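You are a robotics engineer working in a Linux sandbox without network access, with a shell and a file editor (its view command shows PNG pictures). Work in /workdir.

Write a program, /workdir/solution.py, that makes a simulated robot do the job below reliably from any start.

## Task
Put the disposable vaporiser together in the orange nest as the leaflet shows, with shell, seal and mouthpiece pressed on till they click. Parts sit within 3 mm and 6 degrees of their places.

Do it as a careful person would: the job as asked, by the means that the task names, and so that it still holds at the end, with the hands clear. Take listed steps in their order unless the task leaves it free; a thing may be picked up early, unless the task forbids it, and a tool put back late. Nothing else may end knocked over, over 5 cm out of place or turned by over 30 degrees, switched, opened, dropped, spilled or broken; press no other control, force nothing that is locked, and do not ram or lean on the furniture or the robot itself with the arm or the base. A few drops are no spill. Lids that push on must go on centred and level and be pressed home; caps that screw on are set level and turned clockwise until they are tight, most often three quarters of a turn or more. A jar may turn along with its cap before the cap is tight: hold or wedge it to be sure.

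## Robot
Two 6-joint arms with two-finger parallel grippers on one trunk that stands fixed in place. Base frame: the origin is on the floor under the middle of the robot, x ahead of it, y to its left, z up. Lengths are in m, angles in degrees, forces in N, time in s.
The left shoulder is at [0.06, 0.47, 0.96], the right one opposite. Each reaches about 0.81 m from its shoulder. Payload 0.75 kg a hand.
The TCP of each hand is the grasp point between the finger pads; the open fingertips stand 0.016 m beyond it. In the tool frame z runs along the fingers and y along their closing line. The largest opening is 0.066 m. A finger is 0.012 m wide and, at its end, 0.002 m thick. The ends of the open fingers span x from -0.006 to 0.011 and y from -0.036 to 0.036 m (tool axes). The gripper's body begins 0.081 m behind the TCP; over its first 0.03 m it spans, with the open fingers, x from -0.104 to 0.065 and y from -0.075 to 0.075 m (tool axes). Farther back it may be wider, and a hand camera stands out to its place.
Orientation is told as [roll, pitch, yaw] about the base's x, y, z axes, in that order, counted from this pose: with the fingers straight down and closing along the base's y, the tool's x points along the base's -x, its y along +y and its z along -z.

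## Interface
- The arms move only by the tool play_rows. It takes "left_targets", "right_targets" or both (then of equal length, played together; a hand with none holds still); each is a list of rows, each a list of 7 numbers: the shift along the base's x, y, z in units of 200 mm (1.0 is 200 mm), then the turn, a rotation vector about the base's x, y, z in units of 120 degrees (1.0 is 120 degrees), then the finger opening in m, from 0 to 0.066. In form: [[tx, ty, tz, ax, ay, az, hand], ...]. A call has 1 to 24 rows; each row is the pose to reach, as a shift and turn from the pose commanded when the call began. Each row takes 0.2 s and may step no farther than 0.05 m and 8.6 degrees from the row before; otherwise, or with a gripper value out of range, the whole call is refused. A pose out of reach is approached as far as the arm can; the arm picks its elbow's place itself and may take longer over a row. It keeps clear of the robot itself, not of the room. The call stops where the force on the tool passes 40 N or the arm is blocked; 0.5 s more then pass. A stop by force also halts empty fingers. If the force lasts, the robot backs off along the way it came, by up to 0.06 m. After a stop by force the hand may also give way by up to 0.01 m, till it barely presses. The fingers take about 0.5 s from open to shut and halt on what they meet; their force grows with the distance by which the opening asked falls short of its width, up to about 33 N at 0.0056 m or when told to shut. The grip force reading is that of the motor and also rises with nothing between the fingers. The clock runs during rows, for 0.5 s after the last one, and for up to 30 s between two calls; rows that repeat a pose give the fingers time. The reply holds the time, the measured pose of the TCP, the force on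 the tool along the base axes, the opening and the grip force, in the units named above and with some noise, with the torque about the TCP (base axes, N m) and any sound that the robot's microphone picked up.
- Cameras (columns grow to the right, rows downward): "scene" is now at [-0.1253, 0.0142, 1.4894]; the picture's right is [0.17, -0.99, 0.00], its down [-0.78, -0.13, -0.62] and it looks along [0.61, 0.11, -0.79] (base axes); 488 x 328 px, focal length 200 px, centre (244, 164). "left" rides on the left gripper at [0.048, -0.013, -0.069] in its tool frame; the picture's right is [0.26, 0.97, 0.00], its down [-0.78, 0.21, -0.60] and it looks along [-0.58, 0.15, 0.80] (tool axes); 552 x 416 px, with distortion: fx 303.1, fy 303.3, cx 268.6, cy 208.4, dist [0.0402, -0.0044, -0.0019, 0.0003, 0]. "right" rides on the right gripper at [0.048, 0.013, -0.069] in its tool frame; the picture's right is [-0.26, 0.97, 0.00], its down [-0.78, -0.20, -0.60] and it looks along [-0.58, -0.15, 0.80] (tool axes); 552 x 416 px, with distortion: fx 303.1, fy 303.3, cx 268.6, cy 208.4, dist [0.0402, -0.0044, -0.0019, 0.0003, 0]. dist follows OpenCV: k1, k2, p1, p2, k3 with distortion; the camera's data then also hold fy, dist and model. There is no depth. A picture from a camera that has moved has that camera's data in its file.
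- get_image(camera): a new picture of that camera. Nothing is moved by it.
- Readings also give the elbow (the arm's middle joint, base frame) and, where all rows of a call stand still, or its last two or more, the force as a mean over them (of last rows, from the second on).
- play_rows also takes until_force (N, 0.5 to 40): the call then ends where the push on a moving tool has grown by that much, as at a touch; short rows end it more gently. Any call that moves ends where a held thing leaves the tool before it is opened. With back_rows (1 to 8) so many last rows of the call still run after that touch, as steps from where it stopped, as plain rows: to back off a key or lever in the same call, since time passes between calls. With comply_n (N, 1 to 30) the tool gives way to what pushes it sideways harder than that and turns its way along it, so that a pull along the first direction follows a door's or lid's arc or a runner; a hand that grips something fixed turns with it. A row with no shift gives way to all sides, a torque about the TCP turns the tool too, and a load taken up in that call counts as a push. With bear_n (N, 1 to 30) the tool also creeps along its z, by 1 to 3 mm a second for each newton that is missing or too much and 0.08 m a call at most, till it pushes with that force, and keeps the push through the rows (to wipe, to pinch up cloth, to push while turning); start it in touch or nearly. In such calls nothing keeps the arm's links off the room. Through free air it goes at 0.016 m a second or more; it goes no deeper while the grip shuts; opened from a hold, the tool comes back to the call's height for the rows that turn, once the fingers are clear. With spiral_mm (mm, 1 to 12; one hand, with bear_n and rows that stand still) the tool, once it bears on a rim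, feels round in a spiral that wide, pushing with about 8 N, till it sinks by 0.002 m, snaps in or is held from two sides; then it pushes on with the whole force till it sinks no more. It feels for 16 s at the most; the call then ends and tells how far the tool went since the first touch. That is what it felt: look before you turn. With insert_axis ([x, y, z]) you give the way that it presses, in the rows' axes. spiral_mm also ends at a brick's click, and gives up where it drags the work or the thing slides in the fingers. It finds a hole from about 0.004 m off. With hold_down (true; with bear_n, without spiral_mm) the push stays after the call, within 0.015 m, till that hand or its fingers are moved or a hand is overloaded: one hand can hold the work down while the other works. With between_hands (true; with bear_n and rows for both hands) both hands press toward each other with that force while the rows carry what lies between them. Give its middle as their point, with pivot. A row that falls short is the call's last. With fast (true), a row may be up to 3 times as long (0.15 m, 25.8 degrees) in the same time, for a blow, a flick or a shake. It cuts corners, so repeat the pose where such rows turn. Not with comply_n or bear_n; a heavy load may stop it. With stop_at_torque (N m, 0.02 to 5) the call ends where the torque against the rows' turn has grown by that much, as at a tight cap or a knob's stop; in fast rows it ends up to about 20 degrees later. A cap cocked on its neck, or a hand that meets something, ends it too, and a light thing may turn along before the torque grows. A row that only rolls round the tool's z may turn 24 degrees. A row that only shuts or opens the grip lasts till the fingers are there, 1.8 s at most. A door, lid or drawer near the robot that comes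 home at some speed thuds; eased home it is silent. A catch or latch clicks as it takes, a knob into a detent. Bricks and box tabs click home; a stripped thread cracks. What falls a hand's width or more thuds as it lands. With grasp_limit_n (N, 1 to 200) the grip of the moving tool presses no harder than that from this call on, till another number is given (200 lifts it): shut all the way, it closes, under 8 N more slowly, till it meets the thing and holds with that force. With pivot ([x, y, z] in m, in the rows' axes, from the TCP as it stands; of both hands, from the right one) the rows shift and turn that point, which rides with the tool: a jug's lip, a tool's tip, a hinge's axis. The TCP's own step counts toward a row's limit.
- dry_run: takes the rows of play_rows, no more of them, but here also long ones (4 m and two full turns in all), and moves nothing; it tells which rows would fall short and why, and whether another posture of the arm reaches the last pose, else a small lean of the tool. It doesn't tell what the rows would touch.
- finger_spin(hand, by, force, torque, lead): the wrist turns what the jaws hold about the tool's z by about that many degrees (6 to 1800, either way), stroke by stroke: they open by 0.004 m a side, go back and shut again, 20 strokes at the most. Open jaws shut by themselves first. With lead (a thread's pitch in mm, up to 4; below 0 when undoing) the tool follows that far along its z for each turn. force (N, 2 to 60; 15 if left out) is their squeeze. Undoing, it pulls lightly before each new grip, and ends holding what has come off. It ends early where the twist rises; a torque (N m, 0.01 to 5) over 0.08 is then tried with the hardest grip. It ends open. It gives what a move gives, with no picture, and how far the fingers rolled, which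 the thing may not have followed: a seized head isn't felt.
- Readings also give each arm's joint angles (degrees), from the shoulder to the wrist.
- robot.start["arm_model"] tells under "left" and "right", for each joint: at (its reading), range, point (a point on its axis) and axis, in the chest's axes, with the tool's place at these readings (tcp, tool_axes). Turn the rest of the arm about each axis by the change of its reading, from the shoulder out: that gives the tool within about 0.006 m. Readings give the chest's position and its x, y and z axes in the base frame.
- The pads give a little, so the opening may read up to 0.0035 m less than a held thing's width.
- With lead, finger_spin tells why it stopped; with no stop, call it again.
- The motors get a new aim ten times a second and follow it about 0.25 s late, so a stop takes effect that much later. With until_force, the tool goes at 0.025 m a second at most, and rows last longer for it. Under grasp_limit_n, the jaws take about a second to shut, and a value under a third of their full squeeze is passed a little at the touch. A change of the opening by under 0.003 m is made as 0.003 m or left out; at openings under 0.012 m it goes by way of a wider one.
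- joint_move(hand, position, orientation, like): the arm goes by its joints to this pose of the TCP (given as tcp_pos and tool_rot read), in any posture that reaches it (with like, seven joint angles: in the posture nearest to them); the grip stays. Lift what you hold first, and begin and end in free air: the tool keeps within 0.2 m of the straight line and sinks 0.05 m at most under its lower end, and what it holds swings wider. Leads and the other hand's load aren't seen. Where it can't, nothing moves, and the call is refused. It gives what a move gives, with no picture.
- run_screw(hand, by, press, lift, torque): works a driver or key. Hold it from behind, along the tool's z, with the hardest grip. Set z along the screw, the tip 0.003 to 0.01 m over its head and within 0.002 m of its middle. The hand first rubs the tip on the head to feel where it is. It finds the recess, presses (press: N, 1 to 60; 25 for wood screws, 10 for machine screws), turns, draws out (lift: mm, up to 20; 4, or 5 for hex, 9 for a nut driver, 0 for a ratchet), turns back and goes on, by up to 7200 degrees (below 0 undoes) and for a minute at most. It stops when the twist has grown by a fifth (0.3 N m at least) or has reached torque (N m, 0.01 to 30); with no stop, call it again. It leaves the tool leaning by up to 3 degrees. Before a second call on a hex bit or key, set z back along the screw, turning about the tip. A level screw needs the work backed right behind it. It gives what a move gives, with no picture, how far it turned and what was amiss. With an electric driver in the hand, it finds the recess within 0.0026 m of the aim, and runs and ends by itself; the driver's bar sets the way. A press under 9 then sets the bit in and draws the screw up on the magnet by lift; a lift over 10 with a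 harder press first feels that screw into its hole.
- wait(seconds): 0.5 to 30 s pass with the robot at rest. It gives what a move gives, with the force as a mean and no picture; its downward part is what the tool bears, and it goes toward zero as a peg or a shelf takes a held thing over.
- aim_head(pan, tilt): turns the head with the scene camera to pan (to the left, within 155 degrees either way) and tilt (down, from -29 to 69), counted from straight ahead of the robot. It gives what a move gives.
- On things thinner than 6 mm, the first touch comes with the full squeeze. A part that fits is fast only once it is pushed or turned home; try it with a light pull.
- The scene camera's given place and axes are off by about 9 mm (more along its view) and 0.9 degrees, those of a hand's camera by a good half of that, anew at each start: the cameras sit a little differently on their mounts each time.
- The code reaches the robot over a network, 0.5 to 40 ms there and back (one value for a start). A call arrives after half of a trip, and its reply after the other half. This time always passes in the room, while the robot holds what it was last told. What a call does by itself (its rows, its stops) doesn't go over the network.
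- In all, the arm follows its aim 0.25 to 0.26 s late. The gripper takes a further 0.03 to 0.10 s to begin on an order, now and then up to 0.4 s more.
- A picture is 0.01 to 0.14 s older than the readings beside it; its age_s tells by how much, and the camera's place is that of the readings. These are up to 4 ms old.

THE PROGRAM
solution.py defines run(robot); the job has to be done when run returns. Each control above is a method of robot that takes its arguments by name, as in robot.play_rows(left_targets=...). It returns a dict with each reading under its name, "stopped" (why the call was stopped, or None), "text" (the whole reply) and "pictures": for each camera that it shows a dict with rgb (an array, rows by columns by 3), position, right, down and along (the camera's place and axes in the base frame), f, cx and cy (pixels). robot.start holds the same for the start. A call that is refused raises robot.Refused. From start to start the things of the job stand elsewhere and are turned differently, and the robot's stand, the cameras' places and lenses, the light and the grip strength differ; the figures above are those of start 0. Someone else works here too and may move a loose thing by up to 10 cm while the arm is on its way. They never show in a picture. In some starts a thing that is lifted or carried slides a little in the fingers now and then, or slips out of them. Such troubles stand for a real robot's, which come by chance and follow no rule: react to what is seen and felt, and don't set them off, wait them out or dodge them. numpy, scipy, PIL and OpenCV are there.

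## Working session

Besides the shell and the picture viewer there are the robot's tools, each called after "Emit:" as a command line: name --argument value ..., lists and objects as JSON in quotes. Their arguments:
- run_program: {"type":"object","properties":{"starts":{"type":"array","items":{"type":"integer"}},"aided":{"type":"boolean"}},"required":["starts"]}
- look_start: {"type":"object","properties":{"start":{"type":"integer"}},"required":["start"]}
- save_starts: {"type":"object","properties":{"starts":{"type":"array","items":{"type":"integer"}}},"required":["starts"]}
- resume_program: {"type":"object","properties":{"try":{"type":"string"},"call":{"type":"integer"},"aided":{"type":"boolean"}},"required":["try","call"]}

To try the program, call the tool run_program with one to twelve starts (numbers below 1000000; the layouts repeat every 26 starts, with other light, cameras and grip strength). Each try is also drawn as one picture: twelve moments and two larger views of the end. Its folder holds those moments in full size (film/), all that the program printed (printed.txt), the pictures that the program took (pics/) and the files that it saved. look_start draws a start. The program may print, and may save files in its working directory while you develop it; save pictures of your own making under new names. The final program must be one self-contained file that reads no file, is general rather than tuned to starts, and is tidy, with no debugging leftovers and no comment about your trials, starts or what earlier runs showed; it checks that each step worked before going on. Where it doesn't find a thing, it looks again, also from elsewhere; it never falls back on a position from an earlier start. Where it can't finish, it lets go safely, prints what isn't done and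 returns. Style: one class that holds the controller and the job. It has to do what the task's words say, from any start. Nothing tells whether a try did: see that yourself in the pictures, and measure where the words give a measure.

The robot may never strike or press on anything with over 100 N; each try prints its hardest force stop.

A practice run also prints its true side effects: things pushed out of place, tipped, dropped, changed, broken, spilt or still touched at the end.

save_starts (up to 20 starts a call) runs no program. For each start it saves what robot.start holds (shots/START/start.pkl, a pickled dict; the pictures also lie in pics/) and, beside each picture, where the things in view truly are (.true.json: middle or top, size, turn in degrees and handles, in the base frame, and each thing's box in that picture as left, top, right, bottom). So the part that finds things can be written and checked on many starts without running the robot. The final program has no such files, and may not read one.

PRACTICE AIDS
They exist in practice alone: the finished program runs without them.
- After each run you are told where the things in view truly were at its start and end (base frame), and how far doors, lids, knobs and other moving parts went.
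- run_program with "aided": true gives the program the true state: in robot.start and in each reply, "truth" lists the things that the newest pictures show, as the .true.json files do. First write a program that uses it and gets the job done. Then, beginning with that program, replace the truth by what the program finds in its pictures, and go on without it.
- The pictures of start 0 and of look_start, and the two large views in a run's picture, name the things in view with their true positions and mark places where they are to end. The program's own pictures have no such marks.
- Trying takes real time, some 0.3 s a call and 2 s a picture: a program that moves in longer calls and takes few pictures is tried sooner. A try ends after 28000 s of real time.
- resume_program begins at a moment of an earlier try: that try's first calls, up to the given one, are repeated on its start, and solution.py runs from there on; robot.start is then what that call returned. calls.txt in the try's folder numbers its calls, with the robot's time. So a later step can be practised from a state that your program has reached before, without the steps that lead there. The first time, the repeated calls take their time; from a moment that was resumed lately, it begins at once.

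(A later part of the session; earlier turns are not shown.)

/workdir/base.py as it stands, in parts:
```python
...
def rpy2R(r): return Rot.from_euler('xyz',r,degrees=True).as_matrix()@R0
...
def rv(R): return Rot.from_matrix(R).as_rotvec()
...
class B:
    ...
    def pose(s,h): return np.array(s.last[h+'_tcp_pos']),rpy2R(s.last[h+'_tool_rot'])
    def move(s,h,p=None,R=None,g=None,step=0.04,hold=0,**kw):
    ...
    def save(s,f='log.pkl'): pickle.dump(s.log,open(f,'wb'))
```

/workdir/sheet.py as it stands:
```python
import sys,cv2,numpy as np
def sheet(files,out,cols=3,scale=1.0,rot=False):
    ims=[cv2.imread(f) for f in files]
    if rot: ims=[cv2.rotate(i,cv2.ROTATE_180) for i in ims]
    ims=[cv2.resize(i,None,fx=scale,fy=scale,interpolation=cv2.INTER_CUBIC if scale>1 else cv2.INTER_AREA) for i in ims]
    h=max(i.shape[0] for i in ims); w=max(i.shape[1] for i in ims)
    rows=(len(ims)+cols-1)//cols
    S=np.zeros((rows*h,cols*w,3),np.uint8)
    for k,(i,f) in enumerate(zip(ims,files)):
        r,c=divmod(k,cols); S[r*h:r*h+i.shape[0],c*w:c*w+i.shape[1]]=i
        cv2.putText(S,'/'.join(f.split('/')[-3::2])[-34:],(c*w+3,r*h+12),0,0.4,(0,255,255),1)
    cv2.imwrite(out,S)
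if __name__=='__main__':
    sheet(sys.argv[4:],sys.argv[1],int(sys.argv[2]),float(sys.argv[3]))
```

Emit:
run_program --starts '[2]' --aided true

```text
start 2: the program ran to its end; ended at 7 s after 10 calls; force stops 0; side effects: none; picture: runs/004_start2/film.png
truly, at the start (base frame, m): end cap middle [0.444, -0.048, 0.768], turned -42.0 degrees; filled core middle [0.42, 0.21, 0.806], turned -90.0 degrees; teal shell middle [0.421, -0.166, 0.772], turned 140.0 degrees; top seal middle [0.304, 0.145, 0.771], turned -20.0 degrees; mouthpiece middle [0.285, 0.024, 0.771], turned 160.0 degrees; belt stop key middle [0.54, -0.085, 0.825], slid to -0.0 (shut 0.0, open 0.005); counter zero key middle [0.54, -0.148, 0.825], slid to -0.0 (shut 0.0, open 0.005); emergency stop middle [0.533, -0.225, 0.843], slid to -0.0 (shut 0.0, open 0.009); belt start key middle [0.54, -0.022, 0.825], slid to -0.0 (shut 0.0, open 0.005); reject bin middle [0.61, 0.15, 0.802], turned -90.0 degrees
truly, at the end (base frame, m): end cap middle [0.444, -0.048, 0.768], turned -42.0 degrees; filled core middle [0.42, 0.21, 0.806], turned -90.0 degrees; teal shell middle [0.421, -0.166, 0.772], turned 140.0 degrees; top seal middle [0.304, 0.145, 0.771], turned -20.0 degrees; mouthpiece middle [0.285, 0.024, 0.771], turned 160.0 degrees; reject bin middle [0.61, 0.15, 0.802], turned -90.0 degrees; top right parts cabinet drawer middle [0.725, 0.324, 0.929], slid to 0.0 (shut 0.0, open 0.125); middle right parts cabinet drawer middle [0.725, 0.324, 0.858], slid to 0.0 (shut 0.0, open 0.125); bottom right parts cabinet drawer middle [0.725, 0.324, 0.788], slid to 0.0 (shut 0.0, open 0.125); belt start key middle [0.54, -0.022, 0.825], slid to -0.0 (shut 0.0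, open 0.005); main switch of the belt middle [0.648, -0.022, 0.825], turned to 90.0 degrees (shut 0.0, open 90.0); leaflet middle [0.834, 0.055, 0.983], turned -90.0 degrees; middle third parts cabinet drawer middle [0.725, 0.421, 0.858], slid to 0.0 (shut 0.0, open 0.125); belt stop key middle [0.54, -0.085, 0.825], slid to -0.0 (shut 0.0, open 0.005); bottom third parts cabinet drawer middle [0.725, 0.421, 0.788], slid to 0.0 (shut 0.0, open 0.125); belt speed dial middle [0.648, -0.098, 0.825], turned to 70.0 degrees (shut 0.0, open 140.0)
truly, parts that move: belt stop key slides from 0 (shut) to 5 (open) mm: -0 at the start, -0 to -0 on the way, -0 at the end; counter zero key slides from 0 (shut) to 5 (open) mm: -0 at the start, -0 to -0 on the way, -0 at the end; emergency stop slides from 0 (shut) to 9 (open) mm: -0 at the start, -0 to -0 on the way, -0 at the end; belt start key slides from 0 (shut) to 5 (open) mm: -0 at the start, -0 to -0 on the way, -0 at the end; top right parts cabinet drawer slides from 0 (shut) to 125 (open) mm: 0 at the start, 0 to 0 on the way, 0 at the end; middle right parts cabinet drawer slides from 0 (shut) to 125 (open) mm: 0 at the start, 0 to 0 on the way, 0 at the end; main switch of the belt turns from 0 (shut) to 90 (open) degrees: 90 at the start, 90 to 90 on the way, 90 at the end; top third parts cabinet drawer slides from 0 (shut) to 125 (open) mm: 0 at the start, 0 to 0 on the way, 0 at the end
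0.0, -1.0], 'now': -0.0, 'shut_open': [0.0, 0.005]}, {'name': 'middle right parts cabinet drawer', 'centre': [0.725, 0.324, 0.858], 'handles': [[0.642, 0.324, 0.874]], 'moves': 'slides', 'axis': [-1.0, 0.0, 0.0], 'now': 0.0, 'shut_open': [0.0, 0.125]}, {'name': 'main switch of the belt', 'centre': [0.648, -0.022, 0.825], 'handles': [[0.648, -0.022, 0.831]], 'moves': 'turns', 'axis': [0.0, 0.0, -1.0], 'pivot': [0.648, -0.022, 0.825], 'now': 90.0, 'shut_open': [0.0, 90.0]}, {'name': 'top third parts cabinet drawer', 'centre': [0.725, 0.421, 0.929], 'handles': [[0.642, 0.421, 0.944]], 'moves': 'slides', 'axis': [-1.0, 0.0, 0.0], 'now': 0.0, 'shut_open': [0.0, 0.125]}, {'name': 'belt stop key', 'centre': [0.54, -0.085, 0.825], 'handles': [[0.54, -0.085, 0.83]], 'moves': 'slides', 'axis': [0.0, 0.0, -1.0], 'now': -0.0, 'shut_open': [0.0, 0.005]}, {'name': 'counter zero key', 'centre': [0.54, -0.148, 0.825], 'handles': [[0.54, -0.148, 0.83]], 'moves': 'slides', 'axis': [0.0, 0.0, -1.0], 'now': -0.0, 'shut_open': [0.0, 0.005]}, {'name': 'emergency stop', 'centre': [0.533, -0.225, 0.843], 'handles': [[0.533, -0.225, 0.846]], 'moves': 'slides', 'axis': [0.0, 0.0, -1.0], 'now': -0.0, 'shut_open': [0.0, 0.009]}, {'name': 'bottom right parts cabinet drawer', 'centre': [0.725, 0.324, 0.788], 'handles': [[0.642, 0.324, 0.803]], 'moves': 'slides', 'axis': [-1.0, 0.0, 0.0], 'now': 0.0, 'shut_open': [0.0, 0.125]}, {'name': 'middle third parts cabinet drawer', 'centre': [0.725, 0.421, 0.858], 'handles': [[0.642, 0.421, 0.874]], 'moves': 'slides', 'axis': [-1.0, 0.0, 0.0], 'now': 0.0, 'shut_open': [0.0, 0.125]}], 'pictures': None} []
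taken dict_keys(['stopped', 'text', 'taken', 'truth', 'pictures'])
clock: 6.6
left_tcp_pos: [0.5815, 0.2027, 0.9695]
left_tool_rot: [0.5, -48.1, -10.9]
left_wrist_force: [7.8, -4.7, -0.4]
left_ft_torque: [0.15, 0.06, 0.1]
left_finger_gap: 0.0659
left_gripper_force: 0.0
left_joint angles: [32.7, 22.0, 0.0, 90.1, -38.3, 27.3, 50.0]
left_elbow: [0.201, 0.3791, 1.216]
right_tcp_pos: [0.2729, -0.0982, 1.0837]
right_tool_rot: [-0.4, 0.3, 0.0]
right_wrist_force: [-0.3, -1.3, -0.4]
right_ft_torque: [0.0, -0.02, 0.02]
right_finger_gap: 0.0659
right_gripper_force: 0.1
right_joint angles: [60.2, 14.8, 0.0, 65.9, 0.0, 99.9, 60.2]
right_elbow: [0.1269, -0.3539, 1.2351]
left joints allow a turn about the tool's z of: [220.0, -120.0]
chest position: [0.0002, 0.0, 0.96]
chest axes: [[1.0, 0.0, 0.0], [0.0, 1.0, 0.0], [0.0, 0.0, 1.0]]
head pan, tilt: [1.0, 57.3]
```

```bash
cd /workdir; ls -R runs/004_start2; head -c 2500 runs/004_start2/printed.txt; cat runs/004_start2/calls.txt | cut -c1-200; python3 -c "
from sheet import sheet
import glob
sheet(sorted(glob.glob('runs/004_start2/pics/00[1-9]*left.png')),'v/a.png',3,1.0,True)
"
```

```text
runs/004_start2:
calls.txt
film
film.png
log.pkl
pics
printed.txt
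solution.py

runs/004_start2/film:
00_0s.png
01_0s.png
02_0s.png
03_5s.png
04_5s.png
05_5s.png
06_5s.png
07_5s.png
08_5s.png
09_7s.png
10_7s.png
11_7s.png

runs/004_start2/pics:
000_left.json
000_left.png
000_right.json
000_right.png
000_scene.json
000_scene.png
002_left.json
002_left.png
004_left.json
004_left.png
006_left.json
006_left.png
009_left.json
009_left.png
011_left.json
011_left.png
/workdir/runs/004_start2 ['.link', 'solution.py', 'printed.txt', 'pics'] solution.py
['Refused', 'start']
clock: 2.0
left_tcp_pos: [0.471, 0.1995, 1.0476]
left_tool_rot: [-0.2, -49.2, -10.2]
left_wrist_force: [2.7, -2.9, 1.2]
left_ft_torque: [0.06, 0.07, 0.06]
left_finger_gap: 0.0659
left_gripper_force: 0.0
left_joint angles: [42.8, 1.7, 0.0, 103.7, -41.3, 37.9, 57.4]
left_elbow: [0.11, 0.423, 1.2579]
right_tcp_pos: [0.2727, -0.0981, 1.0836]
right_tool_rot: [-0.4, 0.2, 0.0]
right_wrist_force: [0.0, -0.3, -0.2]
right_ft_torque: [0.04, -0.07, 0.01]
right_finger_gap: 0.0659
right_gripper_force: 0.0
right_joint angles: [60.2, 14.8, 0.0, 65.9, 0.0, 99.9, 60.2]
right_elbow: [0.1269, -0.3539, 1.2351]
left joints allow a turn about the tool's z of: [230.0, -110.0]
chest position: [0.0002, 0.0, 0.96]
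chest axes: [[1.0, 0.0, 0.0], [0.0, 1.0, 0.0], [0.0, 0.0, 1.0]]
head pan, tilt: [1.0, 57.3]
{'stopped': None, 'text': None, 'clock': 2.0, 'left_tcp_pos': [0.471, 0.1995, 1.0476], 'left_tool_rot': [-0.2, -49.2, -10.2], 'left_wrist_force': [2.7, -2.9, 1.2], 'left_ft_torque': [0.06, 0.07, 0.06], 'left_finger_gap': 0.0659, 'left_gripper_force': 0.0, 'left_joint angles': [42.8, 1.7, 0.0, 103.7, -41.3, 37.9, 57.4], 'left_elbow': [0.11, 0.423, 1.2579], 'right_tcp_pos': [0.2727, -0.0981, 1.0836], 'right_tool_rot': [-0.4, 0.2, 0.0], 'right_wrist_force': [0.0, -0.3, -0.2], 'right_ft_torque': [0.04, -0.07, 0.01], 'right_finger_gap': 0.0659, 'right_gripper_force': 0.0, 'right_joint angles': [60.2, 14.8, 0.0, 65.9, 0.0, 99.9, 60.2], 'right_elbow': [0.1269, -0.3539, 1.2351], "left joints allow a turn about the tool's z of": [230.0, -110.0], 'chest position': [0.0002, 0.0, 0.96], 'chest axes': [[1.0, 0.0, 0.0], [0.0, 1.0, 0.0], [0.0, 0.0, 1.0]], 'head pan, tilt': [1.0, 57.3], 'truth': [{'name': 'end cap', 'centre': [0.444, -0.048, 0.768], 'size': [0.04, 0.025, 0.016], 'yaw': -42.0, 'tilt': 0, 'foot_top_z': [0.76, 0.776]}, {'name': 'filled core', 'centre': [0.42, 0.21, 0.806], 'size': [0.032, 0.018, 0.08], 'yaw': -90.0, 'tilt': 0, 'foot_top_z': [0.766, 0.846]}, {'name': 'teal shell', 'centre': [0.421, -0.166, 0.772], 'size': [0.04, 0.025, 0.078], 'yaw': 140.0, 'tilt': 90, 'foot_top_z': [0.76, 0.785]}, {'name': 'top seal', 'centre': [0.304, 0.145, 0.771], 'size': [0.035, 0.02, 0.021], 'yaw': -20.0, 'tilt': 0, 'foot_top_z': [0.76, 0.781]}, {'name': 'mouthpiece', 'centre': [0.285, 0.024, 0.771], 'size': [0.04, 0.025, 0.036], 'yaw': 160.0, 'tilt': 113, 'foot_top_z': [0.752, 0.789]}, {'nam1 2.0 s play_rows
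2 2.0 s get_image
3 3.1 s play_rows
4 3.1 s get_image
5 4.2 s play_rows
6 4.2 s get_image
7 5.3 s play_rows
8 5.3 s get_image
9 6.6 s play_rows
10 6.6 s get_image
```

View /workdir/v/a.png

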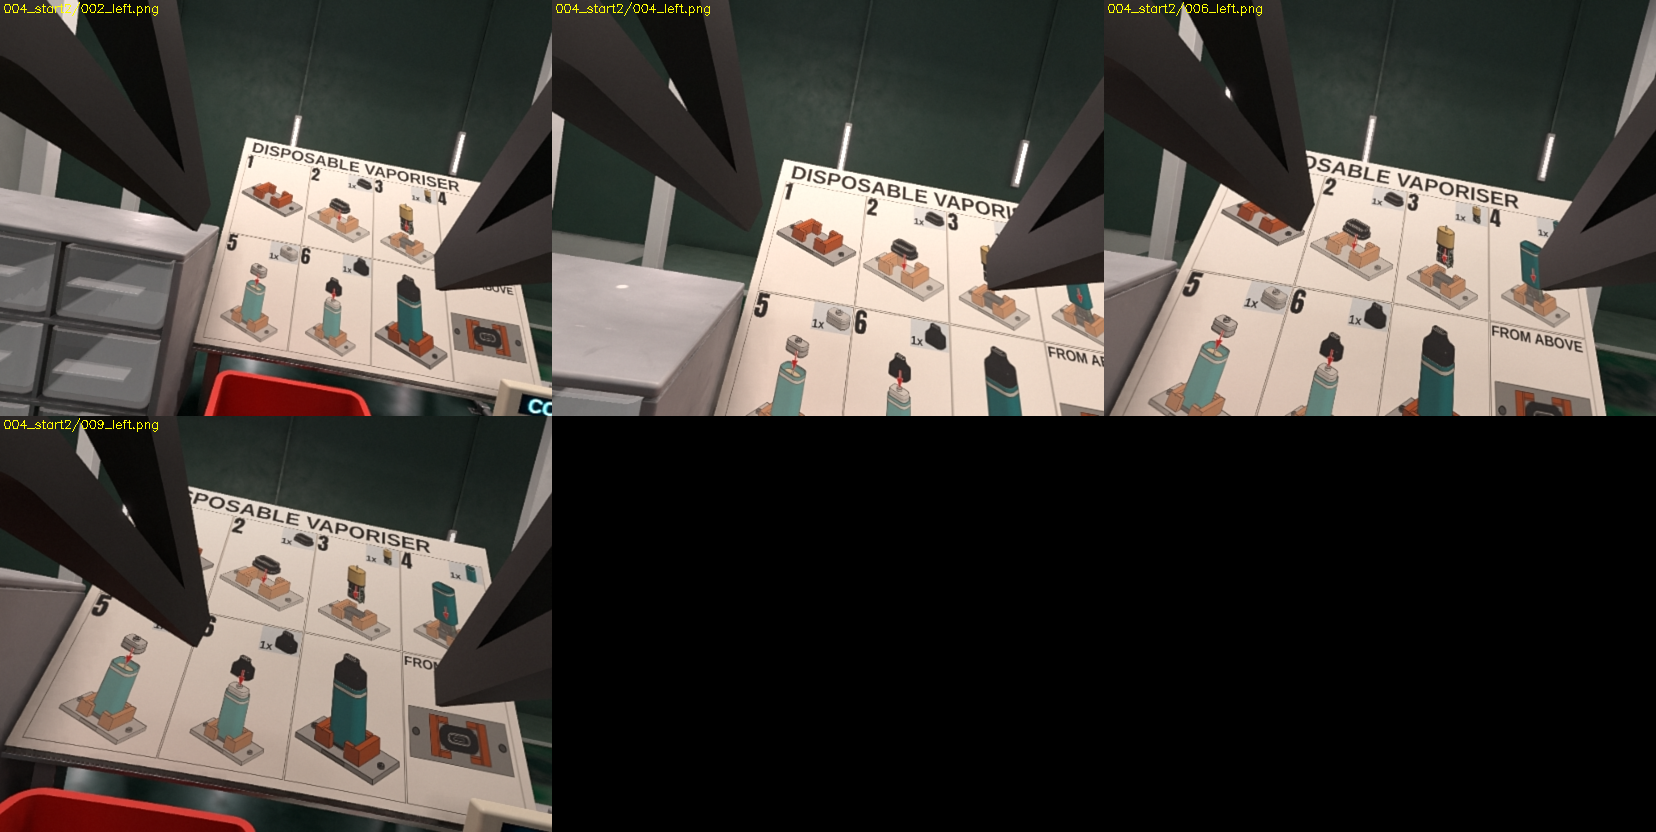

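```bash
cd /workdir; cat >> base.py <<'E'
CAM={'left':(np.array([0.048,-0.013,-0.069]),np.array([[0.26,0.97,0.],[-0.78,0.21,-0.6],[-0.58,0.15,0.8]]).T),
     'right':(np.array([0.048,0.013,-0.069]),np.array([[-0.26,0.97,0.],[-0.78,-0.2,-0.6],[-0.58,-0.15,0.8]]).T)}
def lookat(h,target,R,dist):
    c,Rc=CAM[h]; d=R@Rc@np.array([0,-0.2,1.]); d/=np.linalg.norm(d)
    return np.array(target)-d*dist-R@c
def settle(b,h,p,R,g=None,n=2):
    b.move(h,p,R,g)
    for i in range(n):
        pm,Rm=b.pose(h); pc,Rc,_=b.cmd[h]
        if np.linalg.norm(pm-p)<0.002: break
        b.move(h,pc+np.clip(p-pm,-.03,.03),Rc)
def snap(b,h,name=None):
    r=b.r.get_image(camera=h); b.log.append(dict(name=name,hand=h,pic=r['pictures'][h],read={k:v for k,v in b.last.items() if k not in('text','pictures')},truth=r.get('truth'),cmd=[np.copy(x) for x in b.cmd[h]]))
    return b.log[-1]
E
cat > solution.py <<'E'
import sys,os
sys.path.insert(0,'/workdir')
from base import *
def run(robot):
    b=B(robot)
    b.move('right',[0.27,-0.3,1.08])
    b.move('left',[0.5,0.2,1.08],rpy2R([0,-40,-10]))
    for y,z in [(0.13,1.1),(0.03,1.1),(0.03,1.0),(0.13,1.0)]:
        b.move('left',[0.7-(0.13-y)*0.3,y,z],rpy2R([0,-40,-20])); snap(b,'left','leaf')
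    b.move('left',[0.45,0.15,1.0],rpy2R([0,0,0]))
    for name,t in [('nest',[0.42,0.1,0.77]),('core',[0.42,0.21,0.81])]:
        for rpy,d in [([0,30,0],0.16),([0,0,0],0.16),([0,-25,0],0.16),([0,-10,-80],0.16),([0,0,-160],0.17)]:
            R=rpy2R(rpy); p=lookat('left',t,R,d); p[2]=max(p[2],0.885)
            pc=b.cmd['left'][0]; b.move('left',[pc[0],pc[1],0.95]); b.move('left',[p[0],p[1],0.95],R)
            settle(b,'left',p,R); snap(b,'left',name)
    b.save()
E
```

```text
(no output)
```

Emit:
run_program --starts '[9]'

```text
start 9: the program ran to its end; ended at 67 s after 71 calls; force stops 0; side effects: none; picture: runs/005_start9/film.png
truly, at the start (base frame, m): end cap middle [0.362, 0.008, 0.768], turned -152.0 degrees; filled core middle [0.42, 0.21, 0.806], turned -90.0 degrees; teal shell middle [0.391, -0.162, 0.772], turned 63.0 degrees; top seal middle [0.35, 0.108, 0.771], turned 146.0 degrees; mouthpiece middle [0.369, -0.069, 0.771], turned -136.0 degrees; emergency stop middle [0.533, -0.225, 0.843], slid to -0.0 (shut 0.0, open 0.009); counter zero key middle [0.54, -0.148, 0.825], slid to -0.0 (shut 0.0, open 0.005); belt stop key middle [0.54, -0.085, 0.825], slid to -0.0 (shut 0.0, open 0.005); belt start key middle [0.54, -0.022, 0.825], slid to -0.0 (shut 0.0, open 0.005); reject bin middle [0.61, 0.15, 0.802], turned -90.0 degrees; belt speed dial middle [0.648, -0.098, 0.825], turned to 70.0 degrees (shut 0.0, open 140.0); bench lamp switch middle [0.648, -0.174, 0.825], turned to 90.0 degrees (shut 0.0, open 90.0); main switch of the belt middle [0.648, -0.022, 0.825], turned to 90.0 degrees (shut 0.0, open 90.0); top right parts cabinet drawer middle [0.725, 0.324, 0.929], slid to 0.0 (shut 0.0, open 0.125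); call lamp switch middle [0.648, -0.25, 0.825], turned to 0.0 degrees (shut 0.0, open 90.0); middle right parts cabinet drawer middle [0.725, 0.324, 0.858], slid to 0.0 (shut 0.0, open 0.125)
truly, at the end (base frame, m): end cap middle [0.362, 0.008, 0.768], turned -152.0 degrees; filled core middle [0.42, 0.21, 0.806], turned -90.0 degrees; teal shell middle [0.391, -0.162, 0.772], turned 63.0 degrees; top seal middle [0.35, 0.108, 0.771], turned 146.0 degrees; mouthpiece middle [0.369, -0.069, 0.771], turned -136.0 degrees; reject bin middle [0.61, 0.15, 0.802], turned -90.0 degrees; top right parts cabinet drawer middle [0.725, 0.324, 0.929], slid to 0.0 (shut 0.0, open 0.125); middle right parts cabinet drawer middle [0.725, 0.324, 0.858], slid to 0.0 (shut 0.0, open 0.125); middle third parts cabinet drawer middle [0.725, 0.421, 0.858], slid to 0.0 (shut 0.0, open 0.125); emergency stop middle [0.533, -0.225, 0.843], slid to -0.0 (shut 0.0, open 0.009); middle second parts cabinet drawer middle [0.725, 0.519, 0.858], slid to 0.0 (shut 0.0, open 0.125); main switch of the belt middle [0.648, -0.022, 0.825], turned to 90.0 degrees (shut 0.0, open 90.0); test key middle [0.519, -0.397, 0.81], slid to -0.0 (shut 0.0, open 0.005); bottom second parts cabinet drawer middle [0.725, 0.519, 0.788], slid to 0.0 (shut 0.0, open 0.125); counter zero key middle [0.54, -0.148, 0.825], slid to -0.0 (shut 0.0, open 0.005); tester power switch middle [0.573, -0.397, 0.81], turned to 90.0 degrees (shut 0.0, open 90.0)
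truly, parts that move: emergency stop slides from 0 (shut) to 9 (open) mm: -0 at the start, -0 to -0 on the way, -0 at the end; counter zero key slides from 0 (shut) to 5 (open) mm: -0 at the start, -0 to -0 on the way, -0 at the end; belt stop key slides from 0 (shut) to 5 (open) mm: -0 at the start, -0 to -0 on the way, -0 at the end; belt start key slides from 0 (shut) to 5 (open) mm: -0 at the start, -0 to -0 on the way, -0 at the end; belt speed dial turns from 0 (shut) to 140 (open) degrees: 70 at the start, 70 to 70 on the way, 70 at the end; bench lamp switch turns from 0 (shut) to 90 (open) degrees: 90 at the start, 90 to 90 on the way, 90 at the end; main switch of the belt turns from 0 (shut) to 90 (open) degrees: 90 at the start, 90 to 90 on the way, 90 at the end; top right parts cabinet drawer slides from 0 (shut) to 125 (open) mm: 0 at the start, 0 to 0 on the way, 0 at the end
```

```bash
cd /workdir; python3 -c "
from sheet import sheet
import glob
f=sorted(glob.glob('runs/005_start9/pics/*left.png'))[1:]
print(len(f))
sheet(f[:4],'v/a.png',2,1.7,True)
sheet(f[4:],'v/b.png',4,0.9,True)
"
```

```text
14
```

View /workdir/v/a.png

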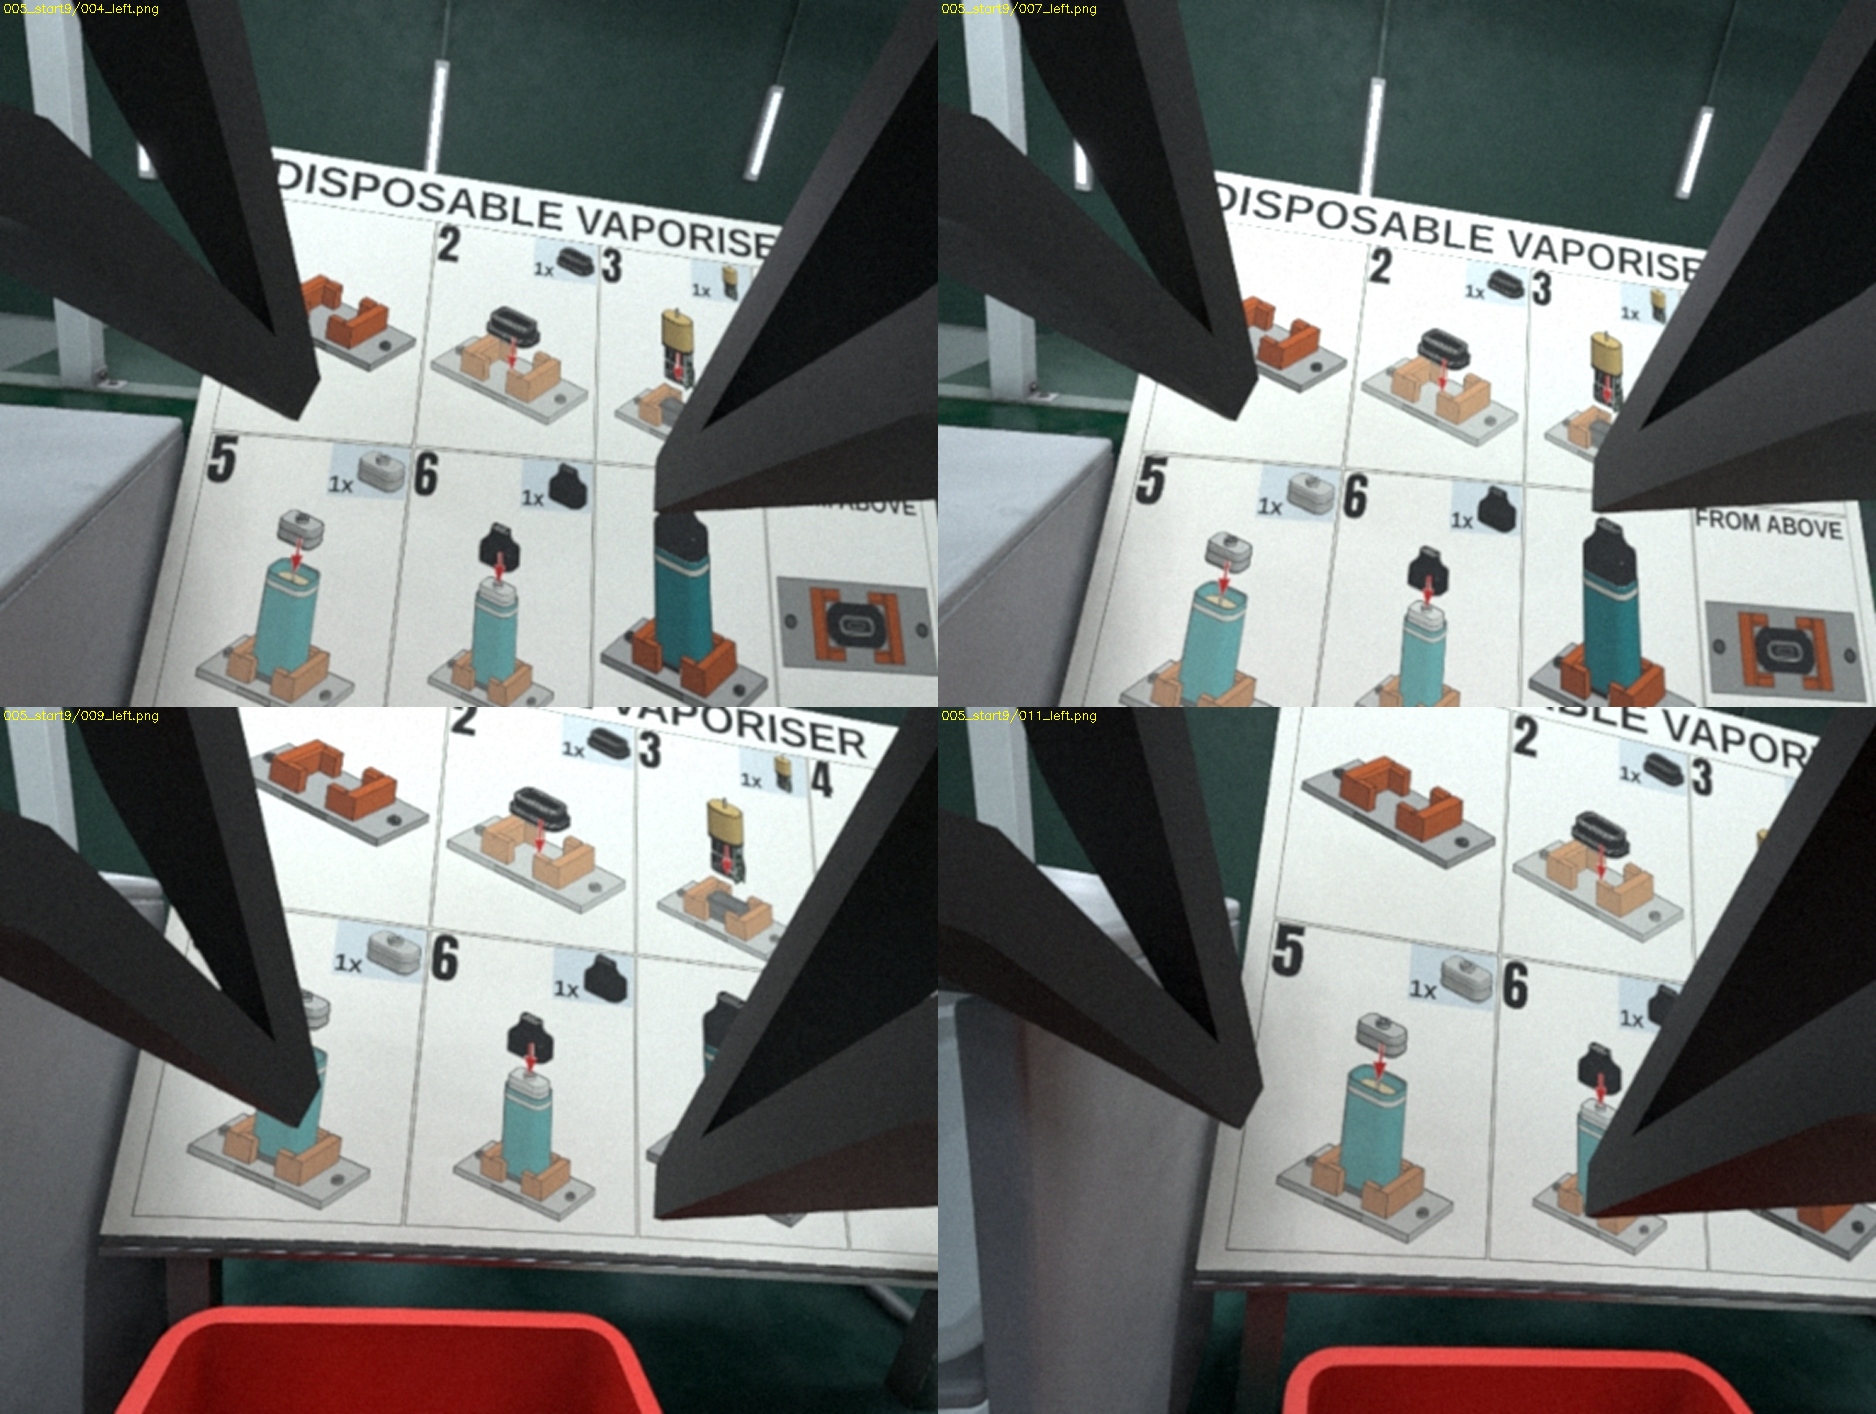

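View /workdir/v/b.png

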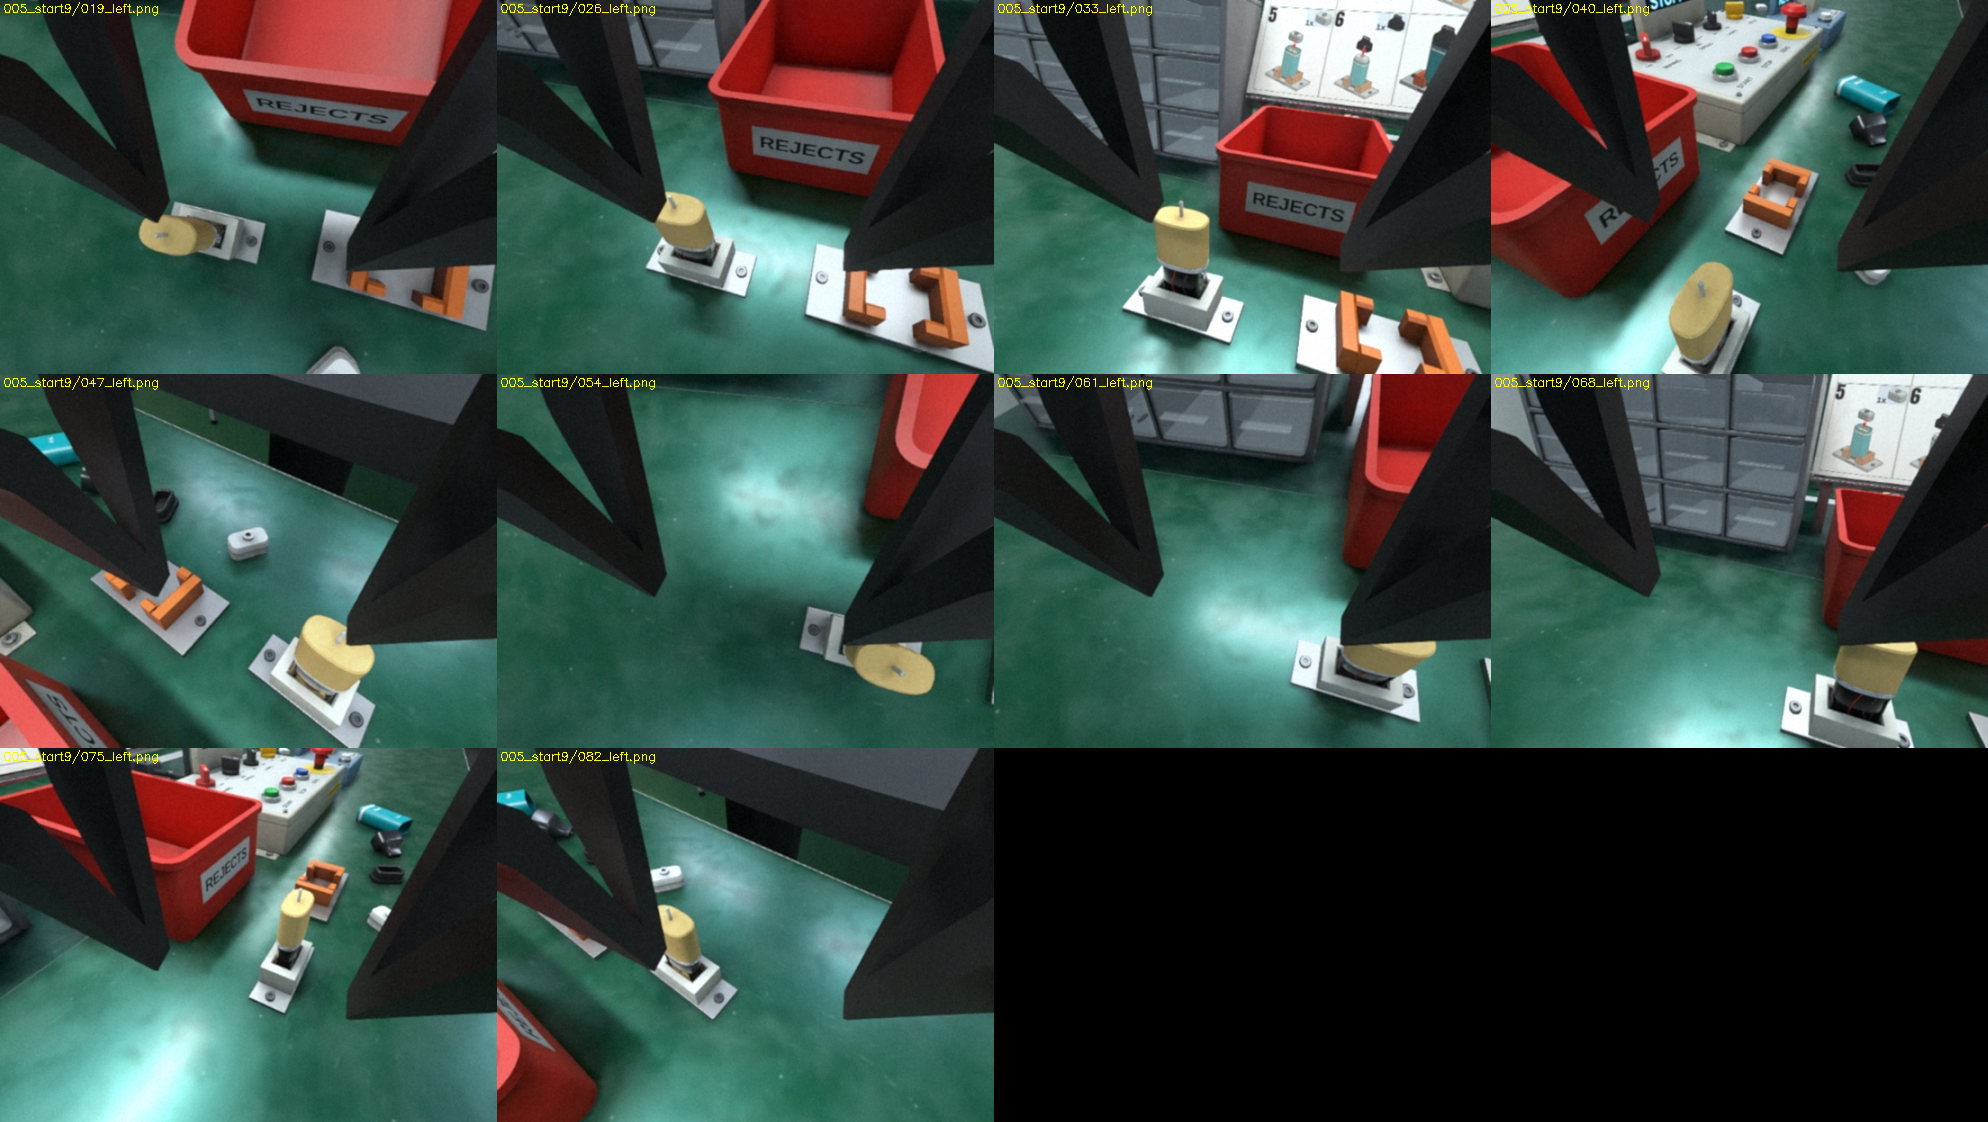

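```bash
cd /workdir
python3 -c "
import cv2,numpy as np
for s in range(40):
    o=[]
    for c in ['left','right']:
        g=cv2.imread(f'shots/{s}/pics/000_{c}.png',0).astype(np.float32)
        a=np.hypot(cv2.Sobel(g,-1,1,0),cv2.Sobel(g,-1,0,1)); gb=cv2.GaussianBlur(g,(0,0),1.5); b=np.hypot(cv2.Sobel(gb,-1,1,0),cv2.Sobel(gb,-1,0,1))
        m=b>np.percentile(b,98)
        n=np.median(np.abs(cv2.Laplacian(g,-1)))
        o+= ['%.2f/%.0f/%.0f'%(np.sqrt((a[m]**2).mean()/(b[m]**2).mean()),n,g.mean())]
    print(s,*o,end=' | ')
"
```

```text
0 1.69/4/89 1.96/5/79 | 1 1.48/3/95 1.79/4/98 | 2 1.70/2/86 1.49/3/80 | 3 1.46/4/69 1.98/4/87 | 4 1.50/2/101 1.71/4/89 | 5 1.64/5/97 1.52/3/95 | 6 1.68/5/87 1.65/2/98 | 7 1.54/5/95 1.92/2/106 | 8 1.85/4/91 1.96/3/95 | 9 1.55/5/100 1.95/3/94 | 10 1.79/6/99 1.68/6/95 | 11 1.65/3/104 1.57/3/98 | 12 1.55/2/88 1.80/3/92 | 13 1.54/5/78 1.70/5/89 | 14 1.73/2/93 1.55/3/106 | 15 1.89/4/91 1.88/5/91 | 16 1.83/3/88 1.70/2/100 | 17 1.56/2/97 1.67/3/79 | 18 1.87/4/92 1.70/2/106 | 19 1.66/2/92 1.52/4/98 | 20 1.73/3/94 1.70/2/106 | 21 1.45/2/90 1.64/4/97 | 22 1.57/3/104 1.73/2/92 | 23 1.51/3/105 1.94/2/100 | 24 1.61/3/81 1.91/4/84 | 25 1.70/2/92 1.80/2/89 | 26 1.67/5/104 1.60/2/93 | 27 1.63/4/90 1.65/2/93 | 28 1.67/2/86 1.90/5/81 | 29 1.59/3/99 1.83/3/82 | 30 1.65/2/76 1.82/4/99 | 31 1.59/2/105 1.63/3/93 | 32 1.65/3/90 1.71/5/89 | 33 1.69/4/86 1.51/3/92 | 34 1.70/3/90 1.97/2/86 | 35 1.67/4/101 1.64/3/92 | 36 1.71/3/108 1.77/2/90 | 37 1.76/5/101 1.84/4/101 | 38 1.48/3/87 1.51/3/114 | 39 1.81/4/97 1.62/5/106 | 
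```

```bash
cd /workdir; cat >> base.py <<'E'
def Rx(a): c,s=np.cos(a),np.sin(a); return np.array([[1,0,0],[0,c,-s],[0,s,c]])
def Ry(a): c,s=np.cos(a),np.sin(a); return np.array([[c,0,s],[0,1,0],[-s,0,c]])
def Rz(a): c,s=np.cos(a),np.sin(a); return np.array([[c,-s,0],[s,c,0],[0,0,1]])
SH={'left':np.array([0.06,0.47,0.96]),'right':np.array([0.06,-0.47,0.96])}
SG={'left':-1,'right':1}
LIM=np.radians([[-175,175],[-104,70],[2,178],[-175,175],[-105,126],[-175,175]])
def q6(a): return np.radians([a[0],a[1],a[3],a[4],a[5],a[6]])
def fk(h,q):
    s=SG[h]; R=Rz(s*q[0])@Ry(q[1]); p=SH[h]+R@[0.06,0,0.3]; R=R@Ry(q[2]); p=p+R@[0,0,0.3]
    R=R@Rz(s*q[3])@Ry(q[4])@Rz(s*q[5]); return p+R@[0,0,0.1997],R
def ik(h,p,R):
    s=SG[h]; w=p-R[:,2]*0.1997-SH[h]; a=np.arctan2(w[1],w[0]); r=np.hypot(w[0],w[1]); d=np.hypot(r,w[2]); L=np.hypot(.06,.3); o=np.arctan2(.06,.3)
    c=(d*d-L*L-.09)/(2*L*.3)
    if abs(c)>1: return None
    e=np.arccos(c); q2=np.arctan2(r,w[2])-np.arctan2(.3*np.sin(e),L+.3*np.cos(e))-o; q3=e+o
    M=(Rz(a)@Ry(q2+q3)).T@R
    q5=np.arccos(np.clip(M[2,2],-1,1)); q4=np.arctan2(M[1,2],M[0,2]); q6_=np.arctan2(M[2,1],-M[2,0])
    q=np.array([s*a,q2,q3,s*q4,q5,s*q6_])
    return q if np.all(q>LIM[:,0]) and np.all(q<LIM[:,1]) else None
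def lookat2(h,target,R,dist,v=-0.3):
    c,Rc=CAM[h]; d=R@Rc@np.array([0,v,1.]); d/=np.linalg.norm(d)
    return np.array(target)-d*dist-R@c
HANDPTS=np.array([[x,y,z] for z,xs,ys in [(0.016,(-.006,.011),(-.036,.036)),(-0.03,(-.02,.025),(-.055,.055)),(-0.081,(-.104,0,.065),(-.075,0,.075)),(-0.06,(.04,.075),(-.035,.035))] for x in xs for y in ys])
E
cat > mk.py <<'E'
from base import *
import json
T={'nest':([0.42,0.1,0.775],0.135),'core':([0.42,0.21,0.80],0.16),'cap':([0.249,0.029,0.768],0.115),'shell':([0.343,0.11,0.772],0.135),'seal':([0.401,-0.114,0.771],0.115),'mouth':([0.359,-0.023,0.771],0.115)}
boxes=[([0.42,0.21,0.8],[.02,.03,.05]),([0.42,.1,.77],[.03,.05,.018]),([0.61,.15,.8],[.1,.07,.05]),([.6,-.14,.8],[.1,.16,.07]),([.343,.11,.77],[.04,.04,.016]),([.4,0,.7],[1,1,.07]),([.75,.45,.8],[.12,.2,.2])]
out=[]
for n,(t,d) in T.items():
    for h in ['left','right']:
        got=0
        for yaw in [-180,-135,-90,-45,0,45,90,135]:
            for pit in ([15,-20] if n!='core' else [0,-35]):
                R=Rz(np.radians(yaw))@rpy2R([0,pit,0]); 
                for dd in (0,0.015,0.03):
                    p=lookat2(h,t,R,d+dd); q=ik(h,p,R)
                    if q is None or q[2]<0.6 or abs(q[5])>2.8 or q[4]<0.3 or q[4]>2.1 or abs(q[3])>1.4: continue
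                    q2=ik(h,np.array([p[0],p[1],0.93]),R)
                    if q2 is None or q2[4]>2.15: continue
                    P=p+HANDPTS@R.T
                    if min(np.max(np.abs(P-c)-s,1).min() for c,s in map(np.array,boxes))<0.018: continue
                    out.append((n,h,yaw,pit,p,R,q)); got+=1; break
        print(n,h,got)
sel=[o for o in out if o[1]==('right' if o[0] in('seal','mouth') else 'left')]
print(len(sel))
for o in sel: print(o[0],o[2],o[3],end='; ')
pickle.dump(sel,open('views.pkl','wb'))
E
python3 mk.py
python3 -c "
from base import *
L=pickle.load(open('runs/005_start9/log.pkl','rb'))
for l in L:
    r=l['read']; q=q6(r['left_joint angles']); p,R=fk('left',q); Rm=rpy2R(r['left_tool_rot']); c=l['pic']; Rc=np.c_[c['right'],c['down'],c['along']]
    qc=ik('left',l['cmd'][0],l['cmd'][1])
    print(np.round((p-r['left_tcp_pos'])*1000,1),np.round(np.degrees(rv(R@Rm.T)),2),np.round(Rm.T@(c['position']-r['left_tcp_pos'])*1000,1),None if qc is None else np.round(np.degrees(qc-q),1))
print(np.round(Rm.T@Rc,4))
"
```

```text
nest left 11
nest right 1
core left 12
core right 0
cap left 14
cap right 12
shell left 14
shell right 4
seal left 0
seal right 9
mouth left 6
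mouth right 9
69
nest -180 15; nest -135 15; nest -135 -20; nest -90 15; nest -90 -20; nest -45 -20; nest 0 15; nest 0 -20; nest 45 15; nest 45 -20; nest 90 15; core -180 0; core -135 0; core -135 -35; core -90 0; core -90 -35; core -45 0; core 0 0; core 0 -35; core 45 0; core 45 -35; core 90 0; core 90 -35; cap -180 15; cap -180 -20; cap -135 15; cap -135 -20; cap -90 15; cap -90 -20; cap -45 15; cap -45 -20; cap 0 15; cap 0 -20; cap 45 15; cap 45 -20; cap 90 15; cap 135 15; shell -180 15; shell -180 -20; shell -135 15; shell -135 -20; shell -90 15; shell -90 -20; shell -45 15; shell -45 -20; shell 0 15; shell 0 -20; shell 45 15; shell 45 -20; shell 90 15; shell 90 -20; seal -180 15; seal -90 15; seal -90 -20; seal -45 -20; seal 0 -20; seal 45 -20; seal 90 15; seal 90 -20; seal 135 15; mouth -180 15; mouth -180 -20; mouth -90 15; mouth -45 -20; mouth 0 -20; mouth 45 -20; mouth 90 -20; mouth 135 15; mouth 135 -20; [0.2 0.3 0.3] [ 0.   -0.06 -0.09] [ 48.3 -12.8 -68.7] None
[-0.  -0.7 -0.8] [ 0.09  0.04 -0.  ] [ 48.3 -13.2 -68.8] None
[ 0.4 -0.1  0. ] [ 0.07 -0.06 -0.01] [ 48.5 -13.1 -68.4] None
[ 0.3 -0.3 -0.6] [ 0.04  0.01 -0.08] [ 48.3 -12.9 -68.5] None
[ 0.5  0.2 -0.8] [0.02 0.1  0.03] [ 47.5 -13.  -68.7] None
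[ 0.  -0.7 -0.3] [-0.02  0.14 -0.04] [ 47.8 -13.1 -68.6] [  5.9  26.1 -48.4   1.7  21.3   2.9]
[ 0.  -0.4 -0.6] [ 0.12  0.05 -0.04] [ 48.5 -13.  -68.6] [  4.2  19.7 -34.6   5.7  13.3  -7.3]
[ 0.3  0.1 -0.4] [0.12 0.04 0.01] [ 47.6 -13.  -68.6] [  8.3  20.1 -35.6  -1.8  15.2   8.4]
[-0.1 -0.3 -0.7] [-0.01  0.05 -0.06] [ 47.3 -12.4 -68.5] [  7.8  32.9 -62.8  -1.8  29.7   6.1]
[ 0.4 -0.1 -0.1] [-0.04  0.02 -0.  ] [ 47.5 -13.2 -68.6] None
[ 0.5 -0.4  0.5] [-0.01  0.    0.02] [ 48.  -13.4 -68.8] [  9.1  17.3 -29.3   1.8  11.3   5.9]
[ 0.3 -0.2  0. ] [0.04 0.04 0.04] [ 48.2 -13.4 -68.8] [  8.1  17.2 -26.5   4.6  10.   -1.1]
[ 0.8 -0.1  0.4] [ 0.   -0.07 -0.05] [ 47.5 -12.8 -68.6] [ 12.3  15.6 -25.1  -2.6   8.5  12.4]
[ 0.5 -0.3  0.4] [-0.06 -0.03 -0.08] [ 47.6 -12.6 -68.7] [ 10.9  17.6 -30.6  -1.7  12.9   9.2]
[[ 2.574e-01 -7.743e-01 -5.782e-01]
 [ 9.663e-01  2.058e-01  1.545e-01]
 [-7.000e-04 -5.986e-01  8.010e-01]]
```

```bash
cd /workdir; cat > solution.py <<'E'
import sys,os
sys.path.insert(0,'/workdir')
from base import *
def yawmove(b,h,p,R):
    q0=ik(h,*b.cmd[h][:2]); q1=ik(h,p,R)
    n=int(np.ceil(np.abs(q1-q0).max()/np.radians(80)))
    for i in range(1,n+1):
        b.move(h,*fk(h,q0+(q1-q0)*i/n))
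def run(robot):
    b=B(robot)
    V=pickle.load(open('/workdir/views.pkl','rb'))
    print(robot.dry_run(left_targets=[[0,0,0.1,0,0,0,0.066]]))
    print(robot.dry_run(left_targets=[[3,0,0.1,0,0,0,0.066]]))
    b.move('right',[0.27,-0.33,1.05])
    for h in('left','right'):
        b.move(h,[0.33,0.33 if h=='left' else -0.33,0.95],rpy2R([0,20,0]))
        for g in (0.066,0.055,0.044,0.033,0.022,0.011,0.0,0.066):
            b.move(h,g=g,hold=3); snap(b,h,'fingers')
    prev='left'
    for n,h,yaw,pit,p,R,q in V:
        if h!=prev:
            pc=b.cmd[prev][0]; b.move(prev,[pc[0],pc[1],0.93]); yawmove(b,prev,np.array([0.3,0.35,1.0]),rpy2R([0,0,0])); prev=h
        pc=b.cmd[h][0]; b.move(h,[pc[0],pc[1],0.93]); yawmove(b,h,np.array([p[0],p[1],0.93]),R)
        b.move(h,p,R,hold=2); snap(b,h,n)
    b.save()
E
```

```text
(no output)
```

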